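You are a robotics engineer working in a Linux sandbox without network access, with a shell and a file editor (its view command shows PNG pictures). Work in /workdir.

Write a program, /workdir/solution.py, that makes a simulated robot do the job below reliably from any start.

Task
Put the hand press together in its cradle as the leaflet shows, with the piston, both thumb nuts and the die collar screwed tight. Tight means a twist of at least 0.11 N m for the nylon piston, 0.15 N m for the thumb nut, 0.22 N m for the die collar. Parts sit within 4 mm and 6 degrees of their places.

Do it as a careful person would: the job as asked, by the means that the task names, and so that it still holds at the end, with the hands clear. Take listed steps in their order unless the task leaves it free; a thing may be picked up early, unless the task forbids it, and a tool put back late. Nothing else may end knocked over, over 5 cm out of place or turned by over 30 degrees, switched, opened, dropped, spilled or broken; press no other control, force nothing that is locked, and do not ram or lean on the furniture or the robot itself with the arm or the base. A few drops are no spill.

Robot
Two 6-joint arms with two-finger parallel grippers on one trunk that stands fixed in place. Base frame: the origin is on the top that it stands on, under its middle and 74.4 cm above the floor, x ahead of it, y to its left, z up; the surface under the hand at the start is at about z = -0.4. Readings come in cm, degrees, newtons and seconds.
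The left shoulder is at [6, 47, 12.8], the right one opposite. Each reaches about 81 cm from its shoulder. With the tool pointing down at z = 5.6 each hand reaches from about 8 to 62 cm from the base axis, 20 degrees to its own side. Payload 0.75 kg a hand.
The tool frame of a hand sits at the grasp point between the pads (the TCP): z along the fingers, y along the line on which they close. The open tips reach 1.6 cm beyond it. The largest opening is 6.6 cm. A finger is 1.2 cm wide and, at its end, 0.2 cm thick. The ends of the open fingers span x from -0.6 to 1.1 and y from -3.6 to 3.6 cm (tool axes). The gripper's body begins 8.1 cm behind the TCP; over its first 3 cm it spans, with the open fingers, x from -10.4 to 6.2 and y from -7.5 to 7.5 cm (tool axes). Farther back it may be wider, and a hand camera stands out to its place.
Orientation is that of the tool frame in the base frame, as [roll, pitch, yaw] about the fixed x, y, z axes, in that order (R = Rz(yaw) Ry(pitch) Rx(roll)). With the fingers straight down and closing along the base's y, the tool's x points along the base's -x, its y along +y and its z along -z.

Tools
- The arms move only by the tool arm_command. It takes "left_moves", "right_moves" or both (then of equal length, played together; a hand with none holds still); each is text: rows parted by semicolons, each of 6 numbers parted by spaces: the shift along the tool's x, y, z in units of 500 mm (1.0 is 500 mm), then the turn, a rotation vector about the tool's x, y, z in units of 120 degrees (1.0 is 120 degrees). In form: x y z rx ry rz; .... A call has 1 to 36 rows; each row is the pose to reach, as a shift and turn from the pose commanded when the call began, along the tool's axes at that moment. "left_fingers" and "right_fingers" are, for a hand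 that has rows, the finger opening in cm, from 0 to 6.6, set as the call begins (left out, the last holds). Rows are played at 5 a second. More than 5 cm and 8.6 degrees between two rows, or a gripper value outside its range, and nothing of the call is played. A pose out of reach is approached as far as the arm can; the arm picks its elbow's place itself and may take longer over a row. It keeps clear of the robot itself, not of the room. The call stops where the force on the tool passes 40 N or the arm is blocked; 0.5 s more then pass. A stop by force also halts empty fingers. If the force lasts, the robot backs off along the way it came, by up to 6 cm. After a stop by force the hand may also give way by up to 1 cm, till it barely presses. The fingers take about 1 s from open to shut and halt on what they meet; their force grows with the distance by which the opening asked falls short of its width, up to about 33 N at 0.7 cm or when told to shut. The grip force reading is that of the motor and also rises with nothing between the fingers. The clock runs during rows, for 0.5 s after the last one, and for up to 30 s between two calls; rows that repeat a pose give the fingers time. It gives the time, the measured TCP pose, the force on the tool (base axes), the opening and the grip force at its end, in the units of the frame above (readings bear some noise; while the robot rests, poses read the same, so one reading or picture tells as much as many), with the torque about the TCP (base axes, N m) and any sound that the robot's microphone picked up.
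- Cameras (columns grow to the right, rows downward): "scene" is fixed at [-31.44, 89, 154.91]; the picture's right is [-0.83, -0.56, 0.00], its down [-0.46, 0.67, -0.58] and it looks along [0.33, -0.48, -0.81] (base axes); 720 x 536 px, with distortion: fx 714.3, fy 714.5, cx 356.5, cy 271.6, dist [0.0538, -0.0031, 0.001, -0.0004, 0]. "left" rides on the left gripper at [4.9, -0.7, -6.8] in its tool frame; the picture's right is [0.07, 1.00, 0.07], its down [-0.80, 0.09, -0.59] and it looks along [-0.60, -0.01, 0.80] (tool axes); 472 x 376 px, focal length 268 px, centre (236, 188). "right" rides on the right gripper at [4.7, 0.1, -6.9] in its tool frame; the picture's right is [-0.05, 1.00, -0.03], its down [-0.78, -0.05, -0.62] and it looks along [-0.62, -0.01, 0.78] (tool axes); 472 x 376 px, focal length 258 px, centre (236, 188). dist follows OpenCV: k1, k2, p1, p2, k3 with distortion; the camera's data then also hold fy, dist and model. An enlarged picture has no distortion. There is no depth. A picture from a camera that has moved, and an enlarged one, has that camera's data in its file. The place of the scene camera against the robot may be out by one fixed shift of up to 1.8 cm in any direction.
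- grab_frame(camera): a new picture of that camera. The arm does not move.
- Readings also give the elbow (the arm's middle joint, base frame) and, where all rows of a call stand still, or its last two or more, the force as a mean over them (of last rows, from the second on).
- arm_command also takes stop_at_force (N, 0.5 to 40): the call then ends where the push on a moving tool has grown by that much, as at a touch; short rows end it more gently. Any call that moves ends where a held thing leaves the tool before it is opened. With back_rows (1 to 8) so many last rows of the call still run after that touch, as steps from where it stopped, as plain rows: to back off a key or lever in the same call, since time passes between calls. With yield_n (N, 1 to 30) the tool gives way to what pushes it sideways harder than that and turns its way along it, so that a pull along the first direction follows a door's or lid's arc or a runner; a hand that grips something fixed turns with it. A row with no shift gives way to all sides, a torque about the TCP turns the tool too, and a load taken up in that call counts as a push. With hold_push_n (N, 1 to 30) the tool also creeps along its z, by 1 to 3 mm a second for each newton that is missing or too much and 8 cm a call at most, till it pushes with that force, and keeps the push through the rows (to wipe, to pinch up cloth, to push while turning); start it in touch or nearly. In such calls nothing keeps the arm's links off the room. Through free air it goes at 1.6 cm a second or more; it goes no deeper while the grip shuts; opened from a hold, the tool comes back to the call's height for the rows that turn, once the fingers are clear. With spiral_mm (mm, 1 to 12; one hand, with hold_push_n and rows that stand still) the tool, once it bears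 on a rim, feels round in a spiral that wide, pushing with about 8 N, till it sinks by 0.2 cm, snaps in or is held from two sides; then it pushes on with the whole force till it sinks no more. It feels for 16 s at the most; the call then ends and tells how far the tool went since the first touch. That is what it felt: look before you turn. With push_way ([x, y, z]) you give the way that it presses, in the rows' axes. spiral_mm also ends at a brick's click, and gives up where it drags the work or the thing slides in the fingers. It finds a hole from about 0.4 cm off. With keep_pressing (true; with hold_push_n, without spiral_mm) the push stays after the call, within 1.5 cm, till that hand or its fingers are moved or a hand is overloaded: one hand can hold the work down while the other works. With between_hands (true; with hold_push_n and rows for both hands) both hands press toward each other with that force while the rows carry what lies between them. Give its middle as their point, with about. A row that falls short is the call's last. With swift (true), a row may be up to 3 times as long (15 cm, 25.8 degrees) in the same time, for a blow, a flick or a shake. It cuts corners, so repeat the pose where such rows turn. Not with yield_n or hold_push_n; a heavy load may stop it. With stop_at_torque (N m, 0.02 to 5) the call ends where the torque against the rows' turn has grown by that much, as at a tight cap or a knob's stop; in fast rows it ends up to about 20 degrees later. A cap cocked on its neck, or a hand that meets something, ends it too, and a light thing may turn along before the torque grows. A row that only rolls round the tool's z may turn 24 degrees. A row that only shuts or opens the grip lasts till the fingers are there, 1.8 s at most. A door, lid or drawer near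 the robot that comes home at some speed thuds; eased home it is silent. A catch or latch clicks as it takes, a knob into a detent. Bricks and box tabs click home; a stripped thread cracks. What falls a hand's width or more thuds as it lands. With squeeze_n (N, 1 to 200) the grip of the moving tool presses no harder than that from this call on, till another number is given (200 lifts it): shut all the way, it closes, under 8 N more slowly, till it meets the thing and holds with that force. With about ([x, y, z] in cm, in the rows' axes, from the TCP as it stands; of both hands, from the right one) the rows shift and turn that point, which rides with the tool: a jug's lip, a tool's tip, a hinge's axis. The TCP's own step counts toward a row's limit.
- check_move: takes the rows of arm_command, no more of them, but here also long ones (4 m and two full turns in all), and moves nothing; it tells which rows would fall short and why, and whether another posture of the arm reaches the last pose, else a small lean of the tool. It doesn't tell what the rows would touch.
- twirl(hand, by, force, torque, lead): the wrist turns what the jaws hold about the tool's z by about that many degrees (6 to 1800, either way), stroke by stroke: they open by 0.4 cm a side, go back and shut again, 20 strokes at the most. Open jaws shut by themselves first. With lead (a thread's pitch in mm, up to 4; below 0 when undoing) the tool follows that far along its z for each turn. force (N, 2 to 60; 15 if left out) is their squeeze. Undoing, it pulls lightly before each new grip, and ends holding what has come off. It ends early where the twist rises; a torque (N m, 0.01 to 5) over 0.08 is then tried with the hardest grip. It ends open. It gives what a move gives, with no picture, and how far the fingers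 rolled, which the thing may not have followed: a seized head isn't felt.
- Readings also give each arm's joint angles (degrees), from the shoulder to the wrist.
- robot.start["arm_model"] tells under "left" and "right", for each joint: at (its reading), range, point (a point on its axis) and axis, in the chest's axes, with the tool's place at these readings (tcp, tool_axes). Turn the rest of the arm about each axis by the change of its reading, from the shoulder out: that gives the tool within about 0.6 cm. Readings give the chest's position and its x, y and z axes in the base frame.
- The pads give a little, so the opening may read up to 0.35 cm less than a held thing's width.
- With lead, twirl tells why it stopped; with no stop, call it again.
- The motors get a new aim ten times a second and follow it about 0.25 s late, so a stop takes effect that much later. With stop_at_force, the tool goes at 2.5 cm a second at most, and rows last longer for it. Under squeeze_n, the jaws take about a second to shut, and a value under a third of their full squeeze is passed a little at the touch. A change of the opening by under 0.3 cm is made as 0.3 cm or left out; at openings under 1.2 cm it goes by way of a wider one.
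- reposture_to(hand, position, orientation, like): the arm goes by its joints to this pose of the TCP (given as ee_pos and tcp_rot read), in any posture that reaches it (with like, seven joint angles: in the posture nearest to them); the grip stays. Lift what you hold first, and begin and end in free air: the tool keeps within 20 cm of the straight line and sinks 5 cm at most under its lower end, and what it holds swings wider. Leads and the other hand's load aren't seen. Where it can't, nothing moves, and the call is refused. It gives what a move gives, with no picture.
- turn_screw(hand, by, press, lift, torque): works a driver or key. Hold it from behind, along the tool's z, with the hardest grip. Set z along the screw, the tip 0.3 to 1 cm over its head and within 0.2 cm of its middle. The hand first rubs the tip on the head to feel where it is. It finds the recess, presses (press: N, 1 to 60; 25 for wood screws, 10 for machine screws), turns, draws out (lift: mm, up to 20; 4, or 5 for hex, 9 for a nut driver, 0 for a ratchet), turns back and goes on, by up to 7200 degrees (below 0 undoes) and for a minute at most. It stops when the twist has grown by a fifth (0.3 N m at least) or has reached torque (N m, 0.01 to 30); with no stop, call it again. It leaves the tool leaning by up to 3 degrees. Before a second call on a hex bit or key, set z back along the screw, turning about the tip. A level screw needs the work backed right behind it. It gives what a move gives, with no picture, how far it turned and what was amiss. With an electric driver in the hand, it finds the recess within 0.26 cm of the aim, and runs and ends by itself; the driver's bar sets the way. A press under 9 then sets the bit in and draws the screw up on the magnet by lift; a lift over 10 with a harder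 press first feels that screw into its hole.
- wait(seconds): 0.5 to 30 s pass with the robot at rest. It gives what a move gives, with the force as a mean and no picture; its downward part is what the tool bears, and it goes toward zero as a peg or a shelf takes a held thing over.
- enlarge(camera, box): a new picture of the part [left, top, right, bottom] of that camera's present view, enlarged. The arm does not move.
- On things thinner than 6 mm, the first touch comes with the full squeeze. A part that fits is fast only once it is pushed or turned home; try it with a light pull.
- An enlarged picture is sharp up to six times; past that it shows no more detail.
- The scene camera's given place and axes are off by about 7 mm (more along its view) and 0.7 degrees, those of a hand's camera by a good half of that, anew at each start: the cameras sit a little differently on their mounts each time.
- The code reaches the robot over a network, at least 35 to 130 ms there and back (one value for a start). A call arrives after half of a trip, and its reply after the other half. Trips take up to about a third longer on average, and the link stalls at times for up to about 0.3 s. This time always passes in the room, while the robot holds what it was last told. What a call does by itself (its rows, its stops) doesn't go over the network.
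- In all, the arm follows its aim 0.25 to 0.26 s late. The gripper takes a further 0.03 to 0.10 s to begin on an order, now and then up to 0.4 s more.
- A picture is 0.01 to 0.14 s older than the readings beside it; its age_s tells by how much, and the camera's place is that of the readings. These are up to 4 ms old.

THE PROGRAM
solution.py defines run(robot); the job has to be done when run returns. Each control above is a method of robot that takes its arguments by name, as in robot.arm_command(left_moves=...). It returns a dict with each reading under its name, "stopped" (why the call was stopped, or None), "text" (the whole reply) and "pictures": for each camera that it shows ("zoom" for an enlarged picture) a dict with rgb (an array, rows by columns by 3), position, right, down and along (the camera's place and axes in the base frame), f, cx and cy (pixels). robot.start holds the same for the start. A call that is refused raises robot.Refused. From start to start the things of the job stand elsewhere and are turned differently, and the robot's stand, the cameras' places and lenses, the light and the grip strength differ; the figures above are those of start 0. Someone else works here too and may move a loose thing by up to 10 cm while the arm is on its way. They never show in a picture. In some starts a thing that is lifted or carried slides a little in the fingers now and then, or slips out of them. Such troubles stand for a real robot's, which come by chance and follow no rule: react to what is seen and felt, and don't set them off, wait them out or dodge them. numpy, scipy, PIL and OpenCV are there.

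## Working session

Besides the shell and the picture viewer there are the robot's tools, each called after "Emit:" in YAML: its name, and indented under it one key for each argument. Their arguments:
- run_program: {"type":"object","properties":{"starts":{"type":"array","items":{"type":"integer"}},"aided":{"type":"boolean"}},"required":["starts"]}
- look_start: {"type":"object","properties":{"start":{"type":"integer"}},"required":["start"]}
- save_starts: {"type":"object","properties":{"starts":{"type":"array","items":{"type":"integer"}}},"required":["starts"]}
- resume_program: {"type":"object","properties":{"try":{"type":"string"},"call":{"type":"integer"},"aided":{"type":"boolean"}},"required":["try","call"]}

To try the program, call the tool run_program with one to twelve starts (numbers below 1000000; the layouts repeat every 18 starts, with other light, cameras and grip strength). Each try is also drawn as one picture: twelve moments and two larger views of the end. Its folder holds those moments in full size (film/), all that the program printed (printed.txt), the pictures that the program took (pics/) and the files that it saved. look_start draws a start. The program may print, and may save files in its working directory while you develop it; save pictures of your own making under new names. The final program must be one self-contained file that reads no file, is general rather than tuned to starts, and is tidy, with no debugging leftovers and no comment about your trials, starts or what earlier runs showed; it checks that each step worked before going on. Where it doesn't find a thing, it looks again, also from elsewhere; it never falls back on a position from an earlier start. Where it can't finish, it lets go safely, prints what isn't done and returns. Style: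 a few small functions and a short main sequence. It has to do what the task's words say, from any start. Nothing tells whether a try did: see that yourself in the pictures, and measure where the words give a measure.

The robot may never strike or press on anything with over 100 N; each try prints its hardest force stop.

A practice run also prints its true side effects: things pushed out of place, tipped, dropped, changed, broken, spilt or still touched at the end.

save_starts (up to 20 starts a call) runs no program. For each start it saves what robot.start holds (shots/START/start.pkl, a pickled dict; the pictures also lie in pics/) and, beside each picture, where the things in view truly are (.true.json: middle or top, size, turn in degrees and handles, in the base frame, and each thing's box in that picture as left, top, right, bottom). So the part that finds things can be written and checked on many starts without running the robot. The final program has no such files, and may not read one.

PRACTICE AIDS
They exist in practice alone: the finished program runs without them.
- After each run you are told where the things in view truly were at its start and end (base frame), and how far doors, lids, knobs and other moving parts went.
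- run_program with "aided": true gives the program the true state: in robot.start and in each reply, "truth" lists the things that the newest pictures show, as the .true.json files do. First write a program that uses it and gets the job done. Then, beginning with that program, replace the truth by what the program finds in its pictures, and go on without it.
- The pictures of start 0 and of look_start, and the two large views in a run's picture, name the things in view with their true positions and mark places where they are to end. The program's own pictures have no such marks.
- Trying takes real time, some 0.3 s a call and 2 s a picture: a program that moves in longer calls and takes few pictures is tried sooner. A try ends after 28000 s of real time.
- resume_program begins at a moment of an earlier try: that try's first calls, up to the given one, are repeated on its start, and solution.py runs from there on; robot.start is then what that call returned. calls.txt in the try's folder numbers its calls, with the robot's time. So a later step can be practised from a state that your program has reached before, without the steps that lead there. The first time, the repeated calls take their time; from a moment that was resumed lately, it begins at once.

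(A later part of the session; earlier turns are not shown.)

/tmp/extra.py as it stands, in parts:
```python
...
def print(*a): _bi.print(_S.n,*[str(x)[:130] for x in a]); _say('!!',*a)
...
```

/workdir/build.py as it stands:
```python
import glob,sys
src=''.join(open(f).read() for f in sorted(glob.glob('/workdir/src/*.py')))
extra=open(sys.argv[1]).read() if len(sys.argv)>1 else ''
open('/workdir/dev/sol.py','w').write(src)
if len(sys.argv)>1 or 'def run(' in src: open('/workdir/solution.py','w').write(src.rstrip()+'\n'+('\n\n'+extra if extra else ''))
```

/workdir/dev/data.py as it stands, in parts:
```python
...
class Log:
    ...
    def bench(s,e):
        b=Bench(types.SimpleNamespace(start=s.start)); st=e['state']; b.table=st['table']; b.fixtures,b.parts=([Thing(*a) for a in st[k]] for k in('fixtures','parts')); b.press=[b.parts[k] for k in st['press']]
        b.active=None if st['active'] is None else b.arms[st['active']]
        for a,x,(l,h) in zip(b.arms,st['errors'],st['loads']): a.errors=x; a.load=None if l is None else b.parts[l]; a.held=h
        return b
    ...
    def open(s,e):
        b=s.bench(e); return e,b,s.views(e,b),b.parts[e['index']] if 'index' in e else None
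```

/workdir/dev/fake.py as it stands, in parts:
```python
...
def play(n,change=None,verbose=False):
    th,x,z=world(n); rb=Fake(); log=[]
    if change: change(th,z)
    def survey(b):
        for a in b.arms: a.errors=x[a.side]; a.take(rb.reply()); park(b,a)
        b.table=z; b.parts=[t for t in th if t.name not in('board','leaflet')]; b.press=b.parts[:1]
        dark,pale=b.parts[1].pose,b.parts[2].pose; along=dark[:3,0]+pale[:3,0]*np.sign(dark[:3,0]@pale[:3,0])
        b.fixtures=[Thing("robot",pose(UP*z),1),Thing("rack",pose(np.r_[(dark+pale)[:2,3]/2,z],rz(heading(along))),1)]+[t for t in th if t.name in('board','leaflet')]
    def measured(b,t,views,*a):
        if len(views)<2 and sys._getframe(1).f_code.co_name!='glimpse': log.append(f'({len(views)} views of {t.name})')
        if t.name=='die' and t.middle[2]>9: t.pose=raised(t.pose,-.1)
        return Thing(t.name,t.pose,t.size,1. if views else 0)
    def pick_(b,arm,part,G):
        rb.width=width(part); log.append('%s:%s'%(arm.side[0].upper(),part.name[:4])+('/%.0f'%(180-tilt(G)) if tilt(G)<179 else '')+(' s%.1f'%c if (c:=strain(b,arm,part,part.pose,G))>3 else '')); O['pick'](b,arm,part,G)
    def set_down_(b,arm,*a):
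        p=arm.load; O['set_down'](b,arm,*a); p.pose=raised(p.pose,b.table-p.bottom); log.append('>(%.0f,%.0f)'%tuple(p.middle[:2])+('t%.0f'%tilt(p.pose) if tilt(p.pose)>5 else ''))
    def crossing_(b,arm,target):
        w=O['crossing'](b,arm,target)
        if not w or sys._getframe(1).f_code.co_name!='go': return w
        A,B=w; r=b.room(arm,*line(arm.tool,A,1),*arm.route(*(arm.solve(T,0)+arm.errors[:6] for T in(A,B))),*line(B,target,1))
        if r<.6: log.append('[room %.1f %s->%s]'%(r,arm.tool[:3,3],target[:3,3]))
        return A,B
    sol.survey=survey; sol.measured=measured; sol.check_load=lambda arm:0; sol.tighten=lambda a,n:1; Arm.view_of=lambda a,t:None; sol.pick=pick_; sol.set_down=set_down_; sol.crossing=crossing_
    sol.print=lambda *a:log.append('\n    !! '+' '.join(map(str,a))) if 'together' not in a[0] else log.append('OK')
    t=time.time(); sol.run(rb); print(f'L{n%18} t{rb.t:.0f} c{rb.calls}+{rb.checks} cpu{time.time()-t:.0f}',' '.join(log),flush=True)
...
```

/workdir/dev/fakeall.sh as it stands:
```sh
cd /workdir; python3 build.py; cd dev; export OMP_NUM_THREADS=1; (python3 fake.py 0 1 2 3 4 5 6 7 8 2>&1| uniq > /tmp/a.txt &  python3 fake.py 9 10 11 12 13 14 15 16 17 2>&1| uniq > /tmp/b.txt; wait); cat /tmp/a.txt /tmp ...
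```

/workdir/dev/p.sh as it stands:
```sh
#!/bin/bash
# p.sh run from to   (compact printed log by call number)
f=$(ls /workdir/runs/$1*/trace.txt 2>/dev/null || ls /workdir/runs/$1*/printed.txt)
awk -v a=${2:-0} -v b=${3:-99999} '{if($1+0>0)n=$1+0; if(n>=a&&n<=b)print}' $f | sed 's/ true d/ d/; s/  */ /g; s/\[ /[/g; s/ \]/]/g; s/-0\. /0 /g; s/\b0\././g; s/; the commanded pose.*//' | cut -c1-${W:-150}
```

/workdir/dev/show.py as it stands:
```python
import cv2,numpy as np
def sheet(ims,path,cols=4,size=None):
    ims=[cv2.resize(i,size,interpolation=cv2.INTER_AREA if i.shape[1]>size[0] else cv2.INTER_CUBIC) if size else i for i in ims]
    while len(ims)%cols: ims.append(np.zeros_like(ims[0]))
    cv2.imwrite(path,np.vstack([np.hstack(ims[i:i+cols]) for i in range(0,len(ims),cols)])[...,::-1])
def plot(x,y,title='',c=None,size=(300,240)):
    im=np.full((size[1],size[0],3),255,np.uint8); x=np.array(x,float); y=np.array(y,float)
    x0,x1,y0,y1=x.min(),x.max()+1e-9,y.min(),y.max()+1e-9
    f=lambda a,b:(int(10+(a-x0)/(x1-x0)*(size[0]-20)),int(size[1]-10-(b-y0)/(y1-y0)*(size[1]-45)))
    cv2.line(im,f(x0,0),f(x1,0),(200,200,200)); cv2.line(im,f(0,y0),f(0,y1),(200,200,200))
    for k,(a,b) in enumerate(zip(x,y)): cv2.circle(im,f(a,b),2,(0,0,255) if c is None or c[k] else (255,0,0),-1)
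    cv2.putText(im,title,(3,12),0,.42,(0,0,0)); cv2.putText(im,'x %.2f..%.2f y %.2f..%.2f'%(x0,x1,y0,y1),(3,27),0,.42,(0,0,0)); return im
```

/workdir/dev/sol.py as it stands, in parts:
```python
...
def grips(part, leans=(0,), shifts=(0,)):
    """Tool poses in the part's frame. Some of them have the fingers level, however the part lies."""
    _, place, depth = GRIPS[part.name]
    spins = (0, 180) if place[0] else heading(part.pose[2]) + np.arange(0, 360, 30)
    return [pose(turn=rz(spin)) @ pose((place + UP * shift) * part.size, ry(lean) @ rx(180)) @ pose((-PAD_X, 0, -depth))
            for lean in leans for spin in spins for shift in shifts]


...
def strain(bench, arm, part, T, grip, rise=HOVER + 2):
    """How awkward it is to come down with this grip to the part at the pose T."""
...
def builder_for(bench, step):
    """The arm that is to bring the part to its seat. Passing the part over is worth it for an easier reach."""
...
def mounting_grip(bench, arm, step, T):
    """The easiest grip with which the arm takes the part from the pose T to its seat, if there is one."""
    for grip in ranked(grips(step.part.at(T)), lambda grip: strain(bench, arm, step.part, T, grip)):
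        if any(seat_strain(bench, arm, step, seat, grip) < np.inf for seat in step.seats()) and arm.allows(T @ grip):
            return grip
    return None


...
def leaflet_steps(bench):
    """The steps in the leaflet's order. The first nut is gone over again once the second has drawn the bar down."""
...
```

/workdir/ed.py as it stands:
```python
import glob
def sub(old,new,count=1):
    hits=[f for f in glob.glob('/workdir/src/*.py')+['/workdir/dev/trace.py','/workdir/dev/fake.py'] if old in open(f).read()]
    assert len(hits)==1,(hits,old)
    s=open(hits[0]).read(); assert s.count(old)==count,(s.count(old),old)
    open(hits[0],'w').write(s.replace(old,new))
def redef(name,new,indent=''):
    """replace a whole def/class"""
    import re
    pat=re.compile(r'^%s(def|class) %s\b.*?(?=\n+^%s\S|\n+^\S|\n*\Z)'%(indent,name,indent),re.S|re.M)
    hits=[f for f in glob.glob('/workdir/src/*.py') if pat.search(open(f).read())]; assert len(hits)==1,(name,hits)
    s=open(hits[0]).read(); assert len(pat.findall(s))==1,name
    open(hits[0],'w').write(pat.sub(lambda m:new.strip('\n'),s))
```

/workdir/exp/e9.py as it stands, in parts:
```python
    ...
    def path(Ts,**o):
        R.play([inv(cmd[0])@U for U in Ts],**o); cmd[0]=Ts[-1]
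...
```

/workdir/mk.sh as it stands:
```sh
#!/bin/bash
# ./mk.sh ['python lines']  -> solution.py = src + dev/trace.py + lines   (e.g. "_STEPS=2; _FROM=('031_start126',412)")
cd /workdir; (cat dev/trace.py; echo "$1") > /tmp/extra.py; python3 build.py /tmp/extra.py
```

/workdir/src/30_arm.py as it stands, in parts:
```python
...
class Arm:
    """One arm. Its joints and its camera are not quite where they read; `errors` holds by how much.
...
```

```bash
cd /workdir; cat > dev/t_268.py <<'E'
from data import *
L=Log('047_start268'); e=[e for e in L.ev if e['kind']=='state'][-2]; b=L.bench(e); Arm.allows=lambda s,T:True
st=leaflet_steps(b)[3]; p=st.part
for arm in b.arms:
    print(arm.side,[round(strain(b,arm,p,p.pose,g),1) for g in grips(p)],mounting_grip(b,arm,st,p.pose) is not None)
print(builder_for(b,st).side,p.middle)
E
cd dev; python3 t_268.py; cd ..; timeout 570 bash dev/fakeall.sh
```

```text
right [inf, inf] False
left [np.float64(17.4), np.float64(13.7)] True
left [45.04 39.99  0.07]
```

```bash
cd /workdir; sleep 60; ps aux | grep fake.py | head -5; cat /tmp/a.txt /tmp/b.txt | cut -c1-400; uptime; free -m
```

```text
agent    17986  0.0  0.0   4320  2676 ?        S    21:24   0:00 grep fake.py
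L0 t2994 c1713+12 cpu53 L:pale R:pist/45 s3.9 >(15,-27) R:pist R:barr L:dark R:nut >(15,-0) L:nut R:nut R:die R:coll OK
L1 t3505 c2022+42 cpu72 L:pale R:pist/45 s5.9 >(12,-9) L:pist s3.7 R:barr >(12,-0) L:barr L:dark R:nut R:nut >(12,-0) L:nut R:die >(12,-0) L:die R:coll >(12,-0) L:coll OK
L2 t2850 c1674+15 cpu47 L:pale >(15,-12) R:pale s5.4 R:pist/55 >(24,-42) R:pist R:barr L:dark >(15,-12) R:dark s5.4 R:nut R:nut R:die R:coll OK
L3 t2847 c1688+9 cpu46 L:pale >(15,-6) R:pale s5.3 R:pist/65 >(21,-24) R:pist R:barr L:dark >(15,-6) R:dark s5.3 R:nut R:nut R:die R:coll OK
L4 t2873 c1629+8 cpu47 L:pale >(12,0) R:pale s5.6 R:pist/65 >(24,-39) R:pist R:barr L:dark >(12,0) R:dark s5.6 R:nut R:nut R:die R:coll OK
L5 t3769 c2097+46 cpu88 L:pale R:pist/65 s5.5 [room 0.6 [ 45.4 -32.9   7.8]->[14.7 -3.3  7.4]] >(15,-3) L:pist R:barr >(15,-0) L:barr L:dark R:nut >(15,-0) L:nut R:nut >(15,-0) L:nut R:die >(15,-0) L:die R:coll >(15,-0) L:coll OK
L6 t2900 c1708+14 cpu48 L:pale >(15,-9) R:pale s5.5 R:pist/55 s5.1 >(24,-42) R:pist R:barr L:dark >(15,-9) R:dark s5.5 R:nut R:nut R:die R:coll OK
L7 t3053 c1709+10 cpu60 L:pale R:pist/55 s5.5 >(21,-30) R:pist R:barr L:dark R:nut >(15,-0) L:nut R:nut R:die R:coll OK
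L8 t4070 c2260+52 cpu104 L:pale R:pist/55 >(12,-3) L:pist R:barr >(12,-0) L:barr L:dark R:nut >(12,-0) L:nut R:nut >(12,-0) L:nut R:die/35 s4.5 >(15,-3) L:die s3.2 
    !! die: the die has slid in the hand >(12,9) L:die 
    !! die: the die has slid in the hand >(12,15) L:die 
    !! die: the die has slid in the hand >(36,18) L:die 
    !! die: the die has slid in the hand >(12,21) L:die 
    !! die: the die has slid in the hand >(12,27) L:die 
    !! die: the die has slid in the hand >(36,12) L:die 
    !! die: the die has slid in the hand >(12,9) L:die 
    !! die: the die has slid in the hand >(12,15) L:die 
    !! die: the die has slid in the hand >(36,18) L:die 
    !! die: the die has slid in the hand >(12,21) L:die 
    !! die: the die has slid in the hand >(12,3) L:die s3.3 
    !! die: the die has slid in the hand >(12,27) L:die 
    !! die: the die has slid in the hand >(36,12) L:die 
    !! die: the die has slid in the hand 
    !! Stopped, as the die could not be fitted. Not fitted: collar, die. >(12,9)
 21:24:30 up 14:18,  0 users,  load average: 0.28, 1.20, 0.90
               total        used        free      shared  buff/cache   available
Mem:            3984         401        3478          13         400        3583
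Swap:              0           0           0
```

```bash
cd /workdir; python3 - <<'E'
import sys; sys.path.insert(0,'/workdir')
from ed import *
sub("sol.check_load=lambda arm:0;","sol.check_load=lambda arm:setattr(arm.load,'match',1) or 0;")
E
cd dev; export OMP_NUM_THREADS=1; (python3 fake.py 8 9 10 11 12 > /tmp/a.txt 2>&1 & python3 fake.py 13 14 15 16 17 > /tmp/b.txt 2>&1; wait); cat /tmp/a.txt /tmp/b.txt | cut -c1-400; cd ..; cp -r src dev/src_048; ./mk.sh "_TRIES=10"
```

```text
L8 t3450 c1910+42 cpu68 L:pale R:pist/55 >(12,-3) L:pist R:barr >(12,-0) L:barr L:dark R:nut >(12,-0) L:nut R:nut >(12,-0) L:nut R:die/35 s4.5 >(15,-3) L:die s3.2 R:coll >(12,-0) L:coll s3.4 OK
L9 t3291 c1876+38 cpu65 L:pale R:pist/90 >(45,-42)t90 R:pist/65 >(12,-6) L:pist R:barr >(12,-0) L:barr L:dark R:nut >(12,-0) L:nut R:nut R:die >(12,-0) L:die s3.4 R:coll >(12,-0) L:coll s6.0 OK
L10 t3265 c1864+46 cpu74 L:pale R:pist/65 s7.5 >(15,-0) L:pist R:barr >(15,-0) L:barr L:dark R:nut >(15,-0) L:nut R:nut/35 >(15,-0) L:nut R:die >(15,-0) L:die R:coll >(15,-0) L:coll s3.4 OK
L11 t3427 c1924+8 cpu61 L:pale R:pist/55 >(18,-30) R:pist R:barr L:dark R:nut >(15,-0) L:nut R:nut R:die R:coll OK
L12 t3056 c1748+29 cpu67 L:pale R:pist/90 >(18,-30)t90 R:pist/65 >(18,-24) R:pist R:barr >(15,-0) L:barr L:dark R:nut R:nut >(15,-0) L:nut R:die R:coll >(15,-0) L:coll s3.3 OK
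L13 t3168 c1764+40 cpu58 L:pale R:pist/45 s7.5 >(12,-3) L:pist R:barr >(15,-0) L:barr L:dark R:nut >(15,-0) L:nut R:nut R:die >(15,-0) L:die R:coll >(15,-0) L:coll s3.6 OK
L14 t2858 c1692+7 cpu45 L:pale >(12,-15) R:pale s5.3 R:pist/55 >(42,-27) R:pist R:barr L:dark >(12,-15) R:dark s5.3 R:nut R:nut R:die R:coll OK
L15 t3099 c1827+5 cpu53 L:pale R:pist/45 s4.1 >(15,-27) R:pist R:barr L:dark R:nut R:nut R:die R:coll OK
L16 t3221 c1854+50 cpu73 L:pale R:pist/55 s3.8 >(15,-3) L:pist R:barr >(15,-0) L:barr L:dark R:nut >(15,-0) L:nut R:nut >(15,-0) L:nut R:die >(15,-0) L:die R:coll/20 >(15,-0) L:coll s3.5 OK
L17 t3261 c1814+49 cpu73 L:pale R:pist/45 s3.4 >(33,-9) R:pist >(12,3) L:pist R:barr >(12,6) L:barr L:dark R:nut >(12,3) L:nut R:nut >(12,3) L:nut R:die >(12,3) L:die s3.2 R:coll >(12,3) L:coll s3.1 OK
```

```bash
cd /workdir; tail -3 solution.py; ls runs | tail -3; python3 -c "import ast;ast.parse(open('solution.py').read())"
```

```text
    except Exception: _tb.print_exc()
    import resource; print('end real %.0f cpu %.0f rss %.0f'%(_time.time()-_S.t0,_time.process_time(),resource.getrusage(0).ru_maxrss/1e3))
_TRIES=10
047_start266
047_start268
047_start269
```

Emit:
run_program:
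  starts: [270,271,272,273,275,278,279,280,281,283,285,287]
  aided: true

```text
start 270: the program ran to its end; ended at 2481 s after 1945 calls; force stops 0; side effects: none; picture: runs/048_start270/film.png
truly, at the start (base frame, cm): pale press bar middle [28.2, 40.1, 3.0], turned 90.0 degrees; brass barrel middle [44.0, -22.4, 3.2], turned -86.0 degrees; dark press bar middle [37.1, 38.8, 2.3], turned -90.0 degrees; steel die middle [24.0, -32.3, 1.1], turned -36.0 degrees; nylon piston middle [38.6, -38.0, 1.7], turned 60.0 degrees; thumb nut middle [32.4, -30.2, 1.1], turned 130.0 degrees; thumb nut middle [26.9, -25.8, 1.1], turned -135.0 degrees; die collar middle [29.5, -43.7, 1.2], turned -104.0 degrees; press cradle middle [28.6, -1.7, 4.1], turned -90.0 degrees; hand press leaflet middle [62.0, -9.2, 12.9], turned -95.0 degrees; brass parts board middle [34.2, -33.4, 0.7], turned -80.0 degrees; ribbed bar board middle [32.0, 39.4, 0.7], turned -97.0 degrees
truly, at the end (base frame, cm): pale press bar middle [28.5, -1.8, 5.0], turned 90.0 degrees; brass barrel middle [28.6, -1.7, 9.5], turned -90.0 degrees; dark press bar middle [28.6, -1.7, 7.3], turned 90.0 degrees; steel die middle [28.5, -1.7, 12.8], turned -10.0 degrees; thumb nut middle [28.5, -6.6, 8.7], turned -153.0 degrees; thumb nut middle [28.6, 3.2, 8.7], turned -49.0 degrees; die collar middle [28.6, -1.7, 12.4], turned 48.0 degrees; ribbed bar board middle [32.0, 39.4, 0.7], turned -97.0 degrees; brass parts board middle [34.2, -33.4, 0.7], turned -80.0 degrees
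544 barrel: the fingers did not get round the barrel
722 dark bar: the left arm was stopped: stopped in row 4 (left hand): the held thing left the tool; the commanded pose is now the meas
1943 The press is put together.
1945 end real 3295 cpu 119 rss 438

start 271: the program ran to its end; ended at 3090 s after 2405 calls; force stops 0; side effects: none; picture: runs/048_start271/film.png
truly, at the start (base frame, cm): pale press bar middle [30.8, 41.9, 3.0], turned 75.0 degrees; brass barrel middle [37.7, -17.8, 4.1], turned 38.0 degrees; dark press bar middle [40.7, 35.6, 2.4], turned 77.0 degrees; steel die middle [25.2, -34.8, 1.5], turned 40.0 degrees; nylon piston middle [31.3, -35.2, 2.2], turned -142.0 degrees; thumb nut middle [20.8, -24.5, 1.5], turned 76.0 degrees; thumb nut middle [19.1, -34.0, 1.5], turned 139.0 degrees; die collar middle [38.8, -35.4, 1.4], turned 57.0 degrees; press cradle middle [26.0, 4.4, 4.8], turned -98.0 degrees; brass parts board middle [28.4, -28.3, 1.1], turned -98.0 degrees; hand press leaflet middle [59.5, 3.4, 13.1], turned -101.0 degrees; ribbed bar board middle [36.4, 39.1, 0.8], turned -116.0 degrees
truly, at the end (base frame, cm): pale press bar middle [26.1, 4.5, 5.7], turned 82.0 degrees; brass barrel middle [26.0, 4.4, 10.5], turned -97.0 degrees; dark press bar middle [26.0, 4.4, 8.2], turned 82.0 degrees; steel die middle [26.0, 4.4, 14.1], turned 176.0 degrees; thumb nut middle [25.4, -0.9, 9.7], turned 37.0 degrees; thumb nut middle [26.7, 9.7, 9.7], turned 9.0 degrees; die collar middle [26.0, 4.4, 13.8], turned 22.0 degrees; ribbed bar board middle [36.4, 39.1, 0.8], turned -116.0 degrees; brass parts board middle [28.4, -28.3, 1.1], turned -98.0 degrees
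2403 The press is put together.
2405 end real 4423 cpu 141 rss 438

start 272: the program ran to its end; ended at 2612 s after 2083 calls; force stops 0; side effects: none; picture: runs/048_start272/film.png
truly, at the start (base frame, cm): pale press bar middle [16.9, 24.3, 3.2], turned 78.0 degrees; brass barrel middle [43.5, -33.6, 3.8], turned -54.0 degrees; dark press bar middle [26.9, 21.6, 2.5], turned 73.0 degrees; steel die middle [49.5, -56.7, 0.7], turned 147.0 degrees; nylon piston middle [43.0, -50.7, 2.1], turned -71.0 degrees; thumb nut middle [27.6, -34.4, 0.7], turned -27.0 degrees; die collar middle [34.3, -42.9, 1.5], turned -64.0 degrees; press cradle middle [26.8, -14.7, 4.5], turned -81.0 degrees; ribbed bar board middle [21.4, 21.5, 0.9], turned -105.0 degrees; hand press leaflet middle [58.6, -4.2, 13.2], turned -86.0 degrees; brass parts board middle [40.8, -43.5, 1.1], turned -82.0 degrees
truly, at the end (base frame, cm): pale press bar middle [26.9, -14.6, 5.3], turned 99.0 degrees; brass barrel middle [26.9, -14.5, 9.8], turned -82.0 degrees; dark press bar middle [26.8, -14.5, 7.7], turned 99.0 degrees; steel die middle [26.8, -14.5, 13.1], turned -152.0 degrees; thumb nut middle [26.2, -9.6, 9.1], turned -117.0 degrees; thumb nut middle [27.5, -19.4, 9.1], turned 35.0 degrees; die collar middle [26.9, -14.5, 12.8], turned -93.0 degrees; brass parts board middle [40.8, -43.5, 1.1], turned -82.0 degrees; ribbed bar board middle [21.4, 21.5, 0.9], turned -105.0 degrees; press cradle middle [26.9, -14.7, 4.5], turned -81.0 degrees
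2081 The press is put together.
2083 end real 4090 cpu 109 rss 439

start 273: the program ran to its end; ended at 2614 s after 2022 calls; force stops 0; side effects: none; picture: runs/048_start273/film.png
truly, at the start (base frame, cm): pale press bar middle [22.8, 28.0, 2.9], turned 84.0 degrees; brass barrel middle [44.8, -48.2, 3.6], turned 96.0 degrees; dark press bar middle [33.3, 26.8, 2.3], turned 66.0 degrees; steel die middle [26.7, -42.0, 1.2], turned 116.0 degrees; nylon piston middle [30.2, -33.6, 1.9], turned -28.0 degrees; thumb nut middle [33.4, -40.7, 1.2], turned 132.0 degrees; thumb nut middle [36.3, -32.2, 1.2], turned 148.0 degrees; die collar middle [46.6, -34.6, 1.0], turned -124.0 degrees; ribbed bar board middle [28.1, 27.4, 0.7], turned -96.0 degrees; press cradle middle [32.7, -10.6, 4.3], turned -93.0 degrees; hand press leaflet middle [64.0, -5.2, 13.0], turned -89.0 degrees; brass parts board middle [35.8, -41.6, 0.9], turned -83.0 degrees
truly, at the end (base frame, cm): pale press bar middle [32.7, -10.6, 5.2], turned -93.0 degrees; brass barrel middle [32.7, -10.6, 9.7], turned -92.0 degrees; dark press bar middle [32.7, -10.6, 7.5], turned 87.0 degrees; steel die middle [32.7, -10.6, 13.0], turned 116.0 degrees; thumb nut middle [32.9, -5.6, 8.9], turned -85.0 degrees; thumb nut middle [32.5, -15.6, 8.9], turned -113.0 degrees; die collar middle [32.7, -10.6, 12.7], turned 31.0 degrees; brass parts board middle [35.5, -41.6, 0.9], turned -84.0 degrees; ribbed bar board middle [28.1, 27.4, 0.7], turned -96.0 degrees; press cradle middle [32.7, -10.6, 4.3], turned -93.0 degrees
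2021 The press is put together.
2022 end real 3475 cpu 116 rss 438

start 275: the program ran to its end; ended at 2614 s after 2118 calls; force stops 0; side effects: none; picture: runs/048_start275/film.png
truly, at the start (base frame, cm): pale press bar middle [26.3, 48.0, 2.7], turned 96.0 degrees; brass barrel middle [31.7, -29.6, 3.7], turned -5.0 degrees; dark press bar middle [35.9, 46.5, 2.0], turned 90.0 degrees; steel die middle [35.4, -13.6, 1.1], turned -171.0 degrees; nylon piston middle [44.3, -33.2, 1.5], turned 28.0 degrees; thumb nut middle [27.4, -13.5, 1.1], turned 152.0 degrees; thumb nut middle [42.2, -14.4, 1.1], turned 48.0 degrees; die collar middle [44.1, -18.1, 1.2], turned -113.0 degrees; press cradle middle [25.7, 9.9, 4.4], turned -87.0 degrees; brass parts board middle [34.8, -23.6, 0.7], turned -99.0 degrees; hand press leaflet middle [59.7, 4.1, 12.8], turned -91.0 degrees; ribbed bar board middle [30.4, 47.4, 0.5], turned -99.0 degrees
truly, at the end (base frame, cm): pale press bar middle [25.7, 10.1, 5.3], turned 93.0 degrees; brass barrel middle [25.7, 10.1, 10.1], turned 92.0 degrees; dark press bar middle [25.7, 10.1, 7.8], turned 93.0 degrees; steel die middle [25.7, 10.1, 13.6], turned -170.0 degrees; thumb nut middle [25.5, 15.4, 9.3], turned 14.0 degrees; thumb nut middle [25.9, 4.9, 9.3], turned -46.0 degrees; die collar middle [25.7, 10.1, 13.3], turned -146.0 degrees; ribbed bar board middle [30.4, 47.4, 0.5], turned -99.0 degrees; brass parts board middle [34.8, -23.6, 0.7], turned -99.0 degrees; press cradle middle [25.7, 9.9, 4.4], turned -87.0 degrees
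1290 nut: the nut was not where it was expected
2116 The press is put together.
2118 end real 3743 cpu 140 rss 438

start 278: the program ran to its end; ended at 2473 s after 2084 calls; force stops 0; side effects: none; picture: runs/048_start278/film.png
truly, at the start (base frame, cm): pale press bar middle [26.6, 45.6, 3.2], turned 80.0 degrees; brass barrel middle [39.6, -19.6, 3.9], turned 116.0 degrees; dark press bar middle [39.1, 42.0, 2.6], turned 102.0 degrees; steel die middle [44.8, -14.1, 1.2], turned 140.0 degrees; nylon piston middle [25.6, -37.3, 1.3], turned -79.0 degrees; thumb nut middle [29.2, -15.6, 1.5], turned 170.0 degrees; thumb nut middle [32.1, -25.6, 1.5], turned -47.0 degrees; die collar middle [31.0, -36.0, 0.8], turned 103.0 degrees; press cradle middle [25.0, 8.2, 4.6], turned -87.0 degrees; hand press leaflet middle [57.6, 3.4, 13.3], turned -90.0 degrees; brass parts board middle [34.4, -21.8, 1.1], turned -87.0 degrees; ribbed bar board middle [32.1, 43.9, 1.0], turned -91.0 degrees
truly, at the end (base frame, cm): pale press bar middle [25.1, 7.8, 5.4], turned -87.0 degrees; brass barrel middle [25.1, 7.7, 9.9], turned 93.0 degrees; dark press bar middle [25.1, 7.7, 7.8], turned 93.0 degrees; thumb nut middle [24.9, 12.7, 9.1], turned 49.0 degrees; thumb nut middle [31.8, -25.8, 1.5], turned -48.0 degrees; die collar middle [31.0, -36.0, 0.8], turned 103.0 degrees; press cradle middle [25.1, 8.0, 4.6], turned -87.0 degrees; ribbed bar board middle [32.1, 43.9, 1.0], turned -91.0 degrees; hand press leaflet middle [57.6, 3.4, 13.3], turned -90.0 degrees; brass parts board middle [34.2, -21.9, 1.1], turned -87.0 degrees
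216 pale bar: the left arm was stopped: stopped in row 4 (left hand): the held thing left the tool; the commanded pose is now the meas
1132 nut: the right arm was stopped: stopped in row 4 (right hand): the held thing left the tool; the commanded pose is now the measure
1288 nut: the left arm was stopped: stopped in row 4 (left hand): the held thing left the tool; the commanded pose is now the measured 
1361 nut: the nut was not where it was expected
1712 nut: the nut is not between the fingers
1752 nut: the nut does not come tight
2032 nut: the left arm was stopped: stopped in row 3 (left hand): the held thing left the tool; the commanded pose is now the measured 
2084 nut: the nut does not come tight
2084 DEV ABORT
2084 end real 3276 cpu 155 rss 438

start 279: the program ran to its end; ended at 2810 s after 2656 calls; force stops 1, the hardest at 42 N; side effects: none; picture: runs/048_start279/film.png
truly, at the start (base frame, cm): pale press bar middle [23.4, 40.1, 2.5], turned 99.0 degrees; brass barrel middle [38.7, -32.4, 3.1], turned 172.0 degrees; dark press bar middle [31.7, 39.4, 1.9], turned 103.0 degrees; steel die middle [24.2, -22.4, 0.7], turned 66.0 degrees; nylon piston middle [29.6, -39.5, 1.4], turned 18.0 degrees; thumb nut middle [17.3, -22.5, 0.0], turned 92.0 degrees; thumb nut middle [36.7, -38.0, 0.7], turned 140.0 degrees; die collar middle [39.0, -24.8, 0.8], turned 35.0 degrees; ribbed bar board middle [28.5, 39.9, 0.2], turned -92.0 degrees; press cradle middle [23.3, 3.6, 3.8], turned -93.0 degrees; hand press leaflet middle [56.2, 1.4, 12.5], turned -99.0 degrees; brass parts board middle [29.7, -29.3, 0.3], turned -94.0 degrees
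truly, at the end (base frame, cm): pale press bar middle [23.4, 3.3, 4.7], turned -93.0 degrees; brass barrel middle [23.4, 3.4, 9.2], turned 86.0 degrees; dark press bar middle [23.5, 3.4, 9.0], turned 87.0 degrees; steel die middle [24.2, -22.4, 0.7], turned 66.0 degrees; nylon piston middle [23.4, 3.3, 8.1], turned -122.0 degrees; thumb nut middle [17.3, -22.5, 0.0], turned 92.0 degrees; thumb nut middle [36.7, -38.0, 0.7], turned 140.0 degrees; die collar middle [39.0, -24.8, 0.8], turned 35.0 degrees; press cradle middle [23.4, 3.5, 3.8], turned -93.0 degrees; brass parts board middle [29.7, -29.3, 0.4], turned -94.0 degrees; hand press leaflet middle [56.2, 1.4, 12.5], turned -99.0 degrees; ribbed bar board middle [28.5, 39.9, 0.2], turned -92.0 degrees
2272 dark bar: the left arm was stopped: stopped in row 2 (left hand): the force on the tool passed its limit at 42 N (the readings are
2656 DEV ABORT
2656 end real 3915 cpu 131 rss 438

start 280: the program ran to its end; ended at 2695 s after 2153 calls; force stops 0; side effects: none; picture: runs/048_start280/film.png
truly, at the start (base frame, cm): pale press bar middle [26.2, 51.2, 2.8], turned 92.0 degrees; brass barrel middle [41.5, -8.7, 3.3], turned 88.0 degrees; dark press bar middle [37.6, 51.2, 2.2], turned 95.0 degrees; steel die middle [40.7, -20.9, 0.9], turned 177.0 degrees; nylon piston middle [49.3, -28.4, 1.2], turned -41.0 degrees; thumb nut middle [27.4, -31.7, 0.2], turned -124.0 degrees; thumb nut middle [50.6, -20.8, 0.4], turned 92.0 degrees; die collar middle [42.5, -28.5, 1.0], turned -128.0 degrees; press cradle middle [29.4, 11.4, 3.9], turned -87.0 degrees; brass parts board middle [39.1, -19.6, 0.6], turned -89.0 degrees; hand press leaflet middle [62.6, 8.9, 12.7], turned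 -81.0 degrees; ribbed bar board middle [32.6, 51.4, 0.5], turned -89.0 degrees
truly, at the end (base frame, cm): pale press bar middle [29.4, 11.3, 4.8], turned -87.0 degrees; brass barrel middle [29.4, 11.4, 9.2], turned 93.0 degrees; dark press bar middle [29.4, 11.4, 7.1], turned 93.0 degrees; steel die middle [29.4, 11.4, 12.5], turned -121.0 degrees; thumb nut middle [29.1, 16.3, 8.5], turned 155.0 degrees; thumb nut middle [29.7, 6.5, 8.5], turned 42.0 degrees; die collar middle [29.4, 11.4, 12.2], turned 133.0 degrees; ribbed bar board middle [32.6, 51.4, 0.5], turned -89.0 degrees; brass parts board middle [39.1, -19.6, 0.6], turned -89.0 degrees; press cradle middle [29.4, 11.4, 3.9], turned -87.0 degrees
2151 The press is put together.
2153 end real 3352 cpu 136 rss 436

start 281: the program ran to its end; ended at 3058 s after 2348 calls; force stops 0; side effects: none; picture: runs/048_start281/film.png
truly, at the start (base frame, cm): pale press bar middle [23.7, 37.4, 3.0], turned 98.0 degrees; brass barrel middle [43.2, -22.7, 3.9], turned 85.0 degrees; dark press bar middle [34.4, 36.9, 2.3], turned 74.0 degrees; steel die middle [28.4, -34.7, 1.4], turned 85.0 degrees; nylon piston middle [37.7, -34.9, 2.1], turned -24.0 degrees; thumb nut middle [41.6, -45.0, 1.4], turned 143.0 degrees; thumb nut middle [29.2, -21.8, 1.4], turned 168.0 degrees; die collar middle [29.0, -45.0, 1.4], turned 143.0 degrees; press cradle middle [26.7, -2.2, 4.6], turned -87.0 degrees; hand press leaflet middle [58.6, 3.8, 13.0], turned -86.0 degrees; ribbed bar board middle [27.4, 37.2, 0.7], turned -95.0 degrees; brass parts board middle [35.6, -33.7, 1.0], turned -87.0 degrees
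truly, at the end (base frame, cm): pale press bar middle [26.7, -2.3, 5.6], turned -87.0 degrees; brass barrel middle [26.8, -2.3, 10.4], turned -88.0 degrees; dark press bar middle [26.7, -2.3, 8.1], turned 93.0 degrees; steel die middle [26.8, -2.3, 14.0], turned -172.0 degrees; thumb nut middle [26.6, 3.0, 9.6], turned -90.0 degrees; thumb nut middle [27.0, -7.6, 9.6], turned 113.0 degrees; die collar middle [26.8, -2.3, 13.6], turned 160.0 degrees; ribbed bar board middle [27.4, 37.2, 0.7], turned -95.0 degrees; brass parts board middle [35.6, -33.7, 1.0], turned -87.0 degrees
1712 die: the right arm was stopped: stopped in row 5 (right hand): the held thing left the tool; the commanded pose is now the measure
1757 die: the die was not where it was expected
1915 die: the right arm was stopped: stopped in row 6 (right hand): the held thing left the tool; the commanded pose is now the measure
1979 die: the die was not where it was expected
2030 die: the right arm was stopped: stopped in row 5 (right hand): the held thing left the tool; the commanded pose is now the measure
2100 die: the die was not where it was expected
2346 The press is put together.
2348 end real 4331 cpu 138 rss 437

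start 283: the program ran to its end; ended at 2640 s after 1972 calls; force stops 0; side effects: none; picture: runs/048_start283/film.png
truly, at the start (base frame, cm): pale press bar middle [36.6, 40.7, 3.2], turned -111.0 degrees; brass barrel middle [41.4, -23.0, 3.7], turned -89.0 degrees; dark press bar middle [45.7, 40.3, 2.6], turned 84.0 degrees; steel die middle [19.2, -28.2, 0.7], turned 73.0 degrees; nylon piston middle [33.0, -18.1, 2.0], turned -144.0 degrees; thumb nut middle [24.2, -20.9, 1.4], turned -156.0 degrees; thumb nut middle [18.0, -36.9, 0.7], turned 151.0 degrees; die collar middle [28.4, -33.6, 1.5], turned 108.0 degrees; press cradle middle [33.6, 3.3, 4.4], turned -124.0 degrees; brass parts board middle [31.9, -27.3, 1.1], turned -96.0 degrees; hand press leaflet middle [59.2, -3.6, 13.2], turned -101.0 degrees; ribbed bar board middle [40.8, 40.7, 1.0], turned -96.0 degrees
truly, at the end (base frame, cm): pale press bar middle [33.7, 3.3, 5.2], turned 56.0 degrees; brass barrel middle [33.7, 3.3, 9.6], turned 56.0 degrees; dark press bar middle [33.6, 3.3, 7.5], turned 56.0 degrees; steel die middle [19.2, -28.2, 0.7], turned 73.0 degrees; nylon piston middle [33.7, 3.3, 8.5], turned 152.0 degrees; thumb nut middle [30.9, -0.7, 8.8], turned 179.0 degrees; thumb nut middle [37.1, 6.1, 9.1], turned 37.0 degrees; die collar middle [28.4, -33.6, 1.5], turned 108.0 degrees; press cradle middle [33.6, 3.3, 4.4], turned -124.0 degrees; hand press leaflet middle [59.2, -3.6, 13.2], turned -101.0 degrees; ribbed bar board middle [40.8, 40.7, 1.0], turned -96.0 degrees; brass parts board middle [31.9, -27.3, 1.1], turned -96.0 degrees
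1521 nut: the nut was not where it was expected
1699 nut: the nut was not where it was expected
1741 nut: the nut was not where it was expected
1906 nut: the nut was not where it was expected
1948 nut: the nut was not where it was expected
1954 nut: there is no way to take hold of the nut
1960 nut: there is no way to take hold of the nut
1966 nut: there is no way to take hold of the nut
1972 nut: there is no way to take hold of the nut
1972 DEV ABORT
1972 end real 3374 cpu 263 rss 438

start 285: the program ran to its end; ended at 2318 s after 1915 calls; force stops 0; side effects: none; picture: runs/048_start285/film.png
truly, at the start (base frame, cm): pale press bar middle [27.2, 32.0, 2.3], turned 97.0 degrees; brass barrel middle [37.9, -40.8, 3.3], turned 110.0 degrees; dark press bar middle [35.3, 33.3, 1.6], turned 97.0 degrees; steel die middle [42.9, -31.1, 0.7], turned -115.0 degrees; nylon piston middle [25.7, -39.7, 1.4], turned -21.0 degrees; thumb nut middle [24.0, -30.5, 0.7], turned 22.0 degrees; thumb nut middle [42.4, -36.2, 0.7], turned -94.0 degrees; die collar middle [24.6, -48.4, 0.7], turned -168.0 degrees; press cradle middle [28.9, -5.1, 4.0], turned -87.0 degrees; ribbed bar board middle [32.3, 32.4, 0.0], turned -78.0 degrees; hand press leaflet middle [59.2, 1.5, 12.3], turned -97.0 degrees; brass parts board middle [32.2, -42.7, 0.3], turned -91.0 degrees
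truly, at the end (base frame, cm): pale press bar middle [29.0, -4.9, 4.9], turned 93.0 degrees; brass barrel middle [28.9, -4.8, 9.8], turned -88.0 degrees; dark press bar middle [28.9, -4.8, 7.4], turned 92.0 degrees; steel die middle [29.0, -4.8, 13.4], turned -82.0 degrees; thumb nut middle [28.8, 0.5, 8.9], turned 149.0 degrees; thumb nut middle [29.1, -10.2, 8.9], turned 65.0 degrees; die collar middle [28.9, -4.8, 13.0], turned -119.0 degrees; brass parts board middle [32.1, -42.7, 0.3], turned -91.0 degrees; ribbed bar board middle [32.3, 32.4, 0.0], turned -78.0 degrees
1698 collar: the right arm was stopped: stopped in row 4 (right hand): the held thing left the tool; the commanded pose is now the meas
1913 The press is put together.
1915 end real 3048 cpu 119 rss 437

start 287: the program ran to its end; ended at 3475 s after 2600 calls; force stops 0; side effects: none; picture: runs/048_start287/film.png
truly, at the start (base frame, cm): pale press bar middle [33.5, 44.6, 2.5], turned -75.0 degrees; brass barrel middle [32.9, -17.4, 3.2], turned 46.0 degrees; dark press bar middle [42.0, 47.0, 1.9], turned 88.0 degrees; steel die middle [17.3, -31.4, 0.8], turned 93.0 degrees; nylon piston middle [31.2, -33.8, 1.4], turned 80.0 degrees; thumb nut middle [23.0, -21.4, 0.8], turned 178.0 degrees; thumb nut middle [13.3, -13.4, 0.0], turned -81.0 degrees; die collar middle [23.5, -33.1, 0.8], turned -106.0 degrees; press cradle middle [27.0, 8.6, 3.9], turned -115.0 degrees; ribbed bar board middle [37.7, 45.6, 0.3], turned -89.0 degrees; hand press leaflet middle [54.5, -5.0, 12.5], turned -104.0 degrees; brass parts board middle [23.4, -24.5, 0.4], turned -98.0 degrees
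truly, at the end (base frame, cm): pale press bar middle [26.9, 8.6, 4.8], turned -115.0 degrees; brass barrel middle [26.9, 8.6, 9.4], turned 64.0 degrees; dark press bar middle [26.9, 8.6, 7.2], turned -115.0 degrees; steel die middle [26.9, 8.6, 12.8], turned 62.0 degrees; nylon piston middle [26.9, 8.6, 8.2], turned -81.0 degrees; thumb nut middle [29.1, 13.1, 8.6], turned -71.0 degrees; thumb nut middle [24.6, 4.1, 8.6], turned 115.0 degrees; die collar middle [26.9, 8.6, 12.4], turned 151.0 degrees; ribbed bar board middle [37.7, 45.6, 0.3], turned -89.0 degrees; brass parts board middle [23.3, -24.9, 0.4], turned -99.0 degrees; press cradle middle [26.9, 8.7, 3.9], turned -115.0 degrees
2598 The press is put together.
2600 end real 4251 cpu 173 rss 438
```

```bash
cd /workdir; W=150 dev/p.sh 048_start279 780 1500 | grep -v "see . cradle"
```

```text
 795 1035 see l barrel 3 m0.81 at [23.01 3.93 9.32] moved [.01 -.02 -.03] tilt .1 d[-.3 .1 .1] tilt 0 yaw 86.0
 795 1035 straighten barrel .4 -> .4
 810 1046 see l dark bar 3 m0.73 at [31.19 39.65 1.85] moved [-.03 .04 .05] tilt .2 d[-.5 .3 -.1] tilt 0 yaw 103.0
 810 1046 pick left dark bar lean 0 strain .3
 816 1064 home 2 [.03 .03 .02] [0 -.4 -.2] elbow 139
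 820 1064 see l dark bar 1 m0.79 at [31.21 39.6 1.79] moved [.02 -.05 -.05] tilt .3 d[-.5 .2 -.1] tilt 0 yaw 103.0
 827 1074 sink 2.82 True [-.07 . -2.83] push 4
 833 1076 hand dark bar m0.81 open .17 shift [-.03 .01 .05] turn [.1 .1 -.1] d[-.5 .2 -.1] tilt 1 yaw 103.0
 839 1084 hand dark bar m0.82 open .17 shift [.01 -.02 -.03] turn [.1 .2 -.] d[-.3 .2 -.] tilt 2 yaw 86.0
 849 1107 home 4 [.03 . -.15] [.1 . .2] elbow 97
 853 1107 hand dark bar m0.84 open .17 shift [-.01 .03 .07] turn [-.1 .4 .1] d[-.3 .1 .] tilt 1 yaw 87.0
 857 1112 sink .51 True [.03 -.08 -.47] push 4
 861 1112 hand dark bar m0.84 open .17 shift [. -.03 -.11] turn [. -.8 .1] d[-.3 .1 -.1] tilt 1 yaw 87.0
 861 1112 lower dark bar True height 5.91
 863 1121 stir [-.06 .09 -.49] push -0
 867 1121 hand dark bar m0.83 open .25 shift [. .16 -.37] turn [.3 -2.8 -1.] d[-.3 .2 -.] tilt 3 yaw 87.0
 873 1124 hand dark bar m0.84 open .25 shift [-.09 .02 .48] turn [-.1 3.1 -.4] d[-.3 .2 -.] tilt 0 yaw 87.0
 902 1138 see l dark bar 3 m0.71 at [23.11 3.94 12.9] moved [.1 .05 .04] tilt 1.5 d[-.3 .1 .] tilt 1 yaw 87.0
 902 1138 begun dark bar [.04 -.09 5.88] tilt 1.5 yaw .2
 902 1138 straighten dark bar -.2 -> -.2
 907 1154 home 2 [.04 .04 -.09] [0 -.1 -.4] elbow 74
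 940 1188 sink 6.68 False [.06 -.35 -4.11] push 36
 975 1208 see l dark bar 3 m0.78 at [23.16 3.68 9.15] moved [.05 -.3 -.16] tilt 4.0 d[-.2 .2 -.1] tilt 4 yaw 87.0
 975 1208 begun dark bar [-.3 -.16 2.1] tilt 4.0 yaw .8
 975 1208 straighten dark bar -.8 -> -.8
 984 1239 home 4 [.06 .07 -.02] [. .1 -.2] elbow 78
 997 1253 sink 2.90 False [.08 -.24 -.43] push 35
1031 1272 see l dark bar 3 m0.76 at [23.19 3.71 9.14] moved [.02 .01 -.06] tilt 4.4 d[-.3 .2 .] tilt 4 yaw 87.0
1031 1272 begun dark bar [-.29 -.18 2.05] tilt 4.4 yaw .9
1031 1272 straighten dark bar -.9 -> -.9
1037 1293 home 2 [-.01 -.02 .1] [-.7 -.2 .3] elbow 79
1050 1307 sink 2.85 False [.06 -.22 -.56] push 35
1084 1326 see l dark bar 3 m0.71 at [23.19 3.7 9.15] moved [.01 0 -.] tilt 4.5 d[-.3 .2 .] tilt 4 yaw 87.0
1084 1326 finish dark bar False [-.29 -.19 2.05] tilt 4.5 yaw .8
1084 1326 attempt
1111 1335 see l dark bar 3 m0.77 at [23.18 3.7 9.14] moved [-.01 . .] tilt 4.6 d[-.3 .2 .] tilt 4 yaw 87.0
1111 1335 begun dark bar [-.29 -.18 2.06] tilt 4.6 yaw .8
1111 1335 straighten dark bar -.8 -> -.8
1115 1348 home 1 [-.02 .07 -.21] [-.5 -.3 .1] elbow 80
1128 1361 sink 2.86 False [.07 -.26 -.24] push 35
1161 1379 see l dark bar 3 m0.75 at [23.21 3.68 9.11] moved [.01 .04 .01] tilt 4.6 d[-.3 .2 .] tilt 4 yaw 88.0
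1161 1379 begun dark bar [-.25 -.19 2.07] tilt 4.6 yaw 1.0
1161 1379 straighten dark bar -1.0 -> -1.0
1168 1401 home 2 [-.03 .07 -.15] [.3 .2 .1] elbow 78
1181 1415 sink 2.87 False [.11 -.33 -.28] push 35
1215 1434 see l dark bar 3 m0.72 at [23.19 3.69 9.09] moved [-.01 .01 -.] tilt 4.7 d[-.3 .2 -.] tilt 4 yaw 87.0
1215 1434 begun dark bar [-.24 -.18 2.07] tilt 4.7 yaw .9
1215 1434 straighten dark bar -.9 -> -.9
1220 1452 home 1 [.01 .01 .05] [-.8 -.4 .2] elbow 79
1233 1465 sink 2.87 False [.08 -.28 -.47] push 36
1267 1484 see l dark bar 3 m0.75 at [23.22 3.68 9.09] moved [.01 -.03 -.03] tilt 4.9 d[-.3 .2 -.] tilt 5 yaw 87.0
1267 1484 finish dark bar False [-.28 -.19 2.04] tilt 4.9 yaw .9
1267 1484 attempt
1294 1493 see l dark bar 3 m0.72 at [23.22 3.68 9.09] moved [. .01 .] tilt 4.9 d[-.3 .2 -.] tilt 5 yaw 87.0
1294 1493 begun dark bar [-.26 -.19 2.05] tilt 4.9 yaw .9
1294 1493 straighten dark bar -.9 -> -.9
1299 1510 home 2 [.01 .05 .] [-.3 -.2 -.1] elbow 79
1312 1524 sink 2.85 False [.06 -.28 -.4] push 35
1347 1544 see l dark bar 3 m0.74 at [23.2 3.68 9.12] moved [-.01 -.01 -.] tilt 4.8 d[-.3 .2 .] tilt 5 yaw 87.0
1347 1544 begun dark bar [-.27 -.19 2.04] tilt 4.8 yaw .9
1347 1544 straighten dark bar -.9 -> -.9
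1353 1566 home 2 [.01 -.04 -.05] [-.2 -.1 -.] elbow 78
1366 1580 sink 2.84 False [.04 -.28 -.4] push 34
1400 1599 see l dark bar 3 m0.76 at [23.19 3.69 9.1] moved [-.01 .02 -.01] tilt 5.0 d[-.3 .2 -.] tilt 5 yaw 87.0
1400 1599 begun dark bar [-.25 -.17 2.04] tilt 5.0 yaw .8
1400 1599 straighten dark bar -.8 -> -.8
1408 1629 home 4 [.08 -.05 .04] [. 0 .2] elbow 78
1422 1644 sink 2.84 False [.09 -.25 -.46] push 34
1457 1664 see l dark bar 3 m0.77 at [23.19 3.67 9.07] moved [0 .02 -.] tilt 4.9 d[-.3 .2 -.] tilt 5 yaw 87.0
1457 1664 finish dark bar False [-.23 -.16 2.03] tilt 4.9 yaw .8
1457 1664 attempt
1484 1673 see l dark bar 3 m0.78 at [23.2 3.68 9.09] moved [. 0 .] tilt 5.0 d[-.3 .2 -.] tilt 5 yaw 87.0
1484 1673 begun dark bar [-.24 -.17 2.04] tilt 5.0 yaw .8
1484 1673 straighten dark bar -.8 -> -.8
1492 1703 home 5 [-.06 -.04 -.16] [. 0 .2] elbow 78
```

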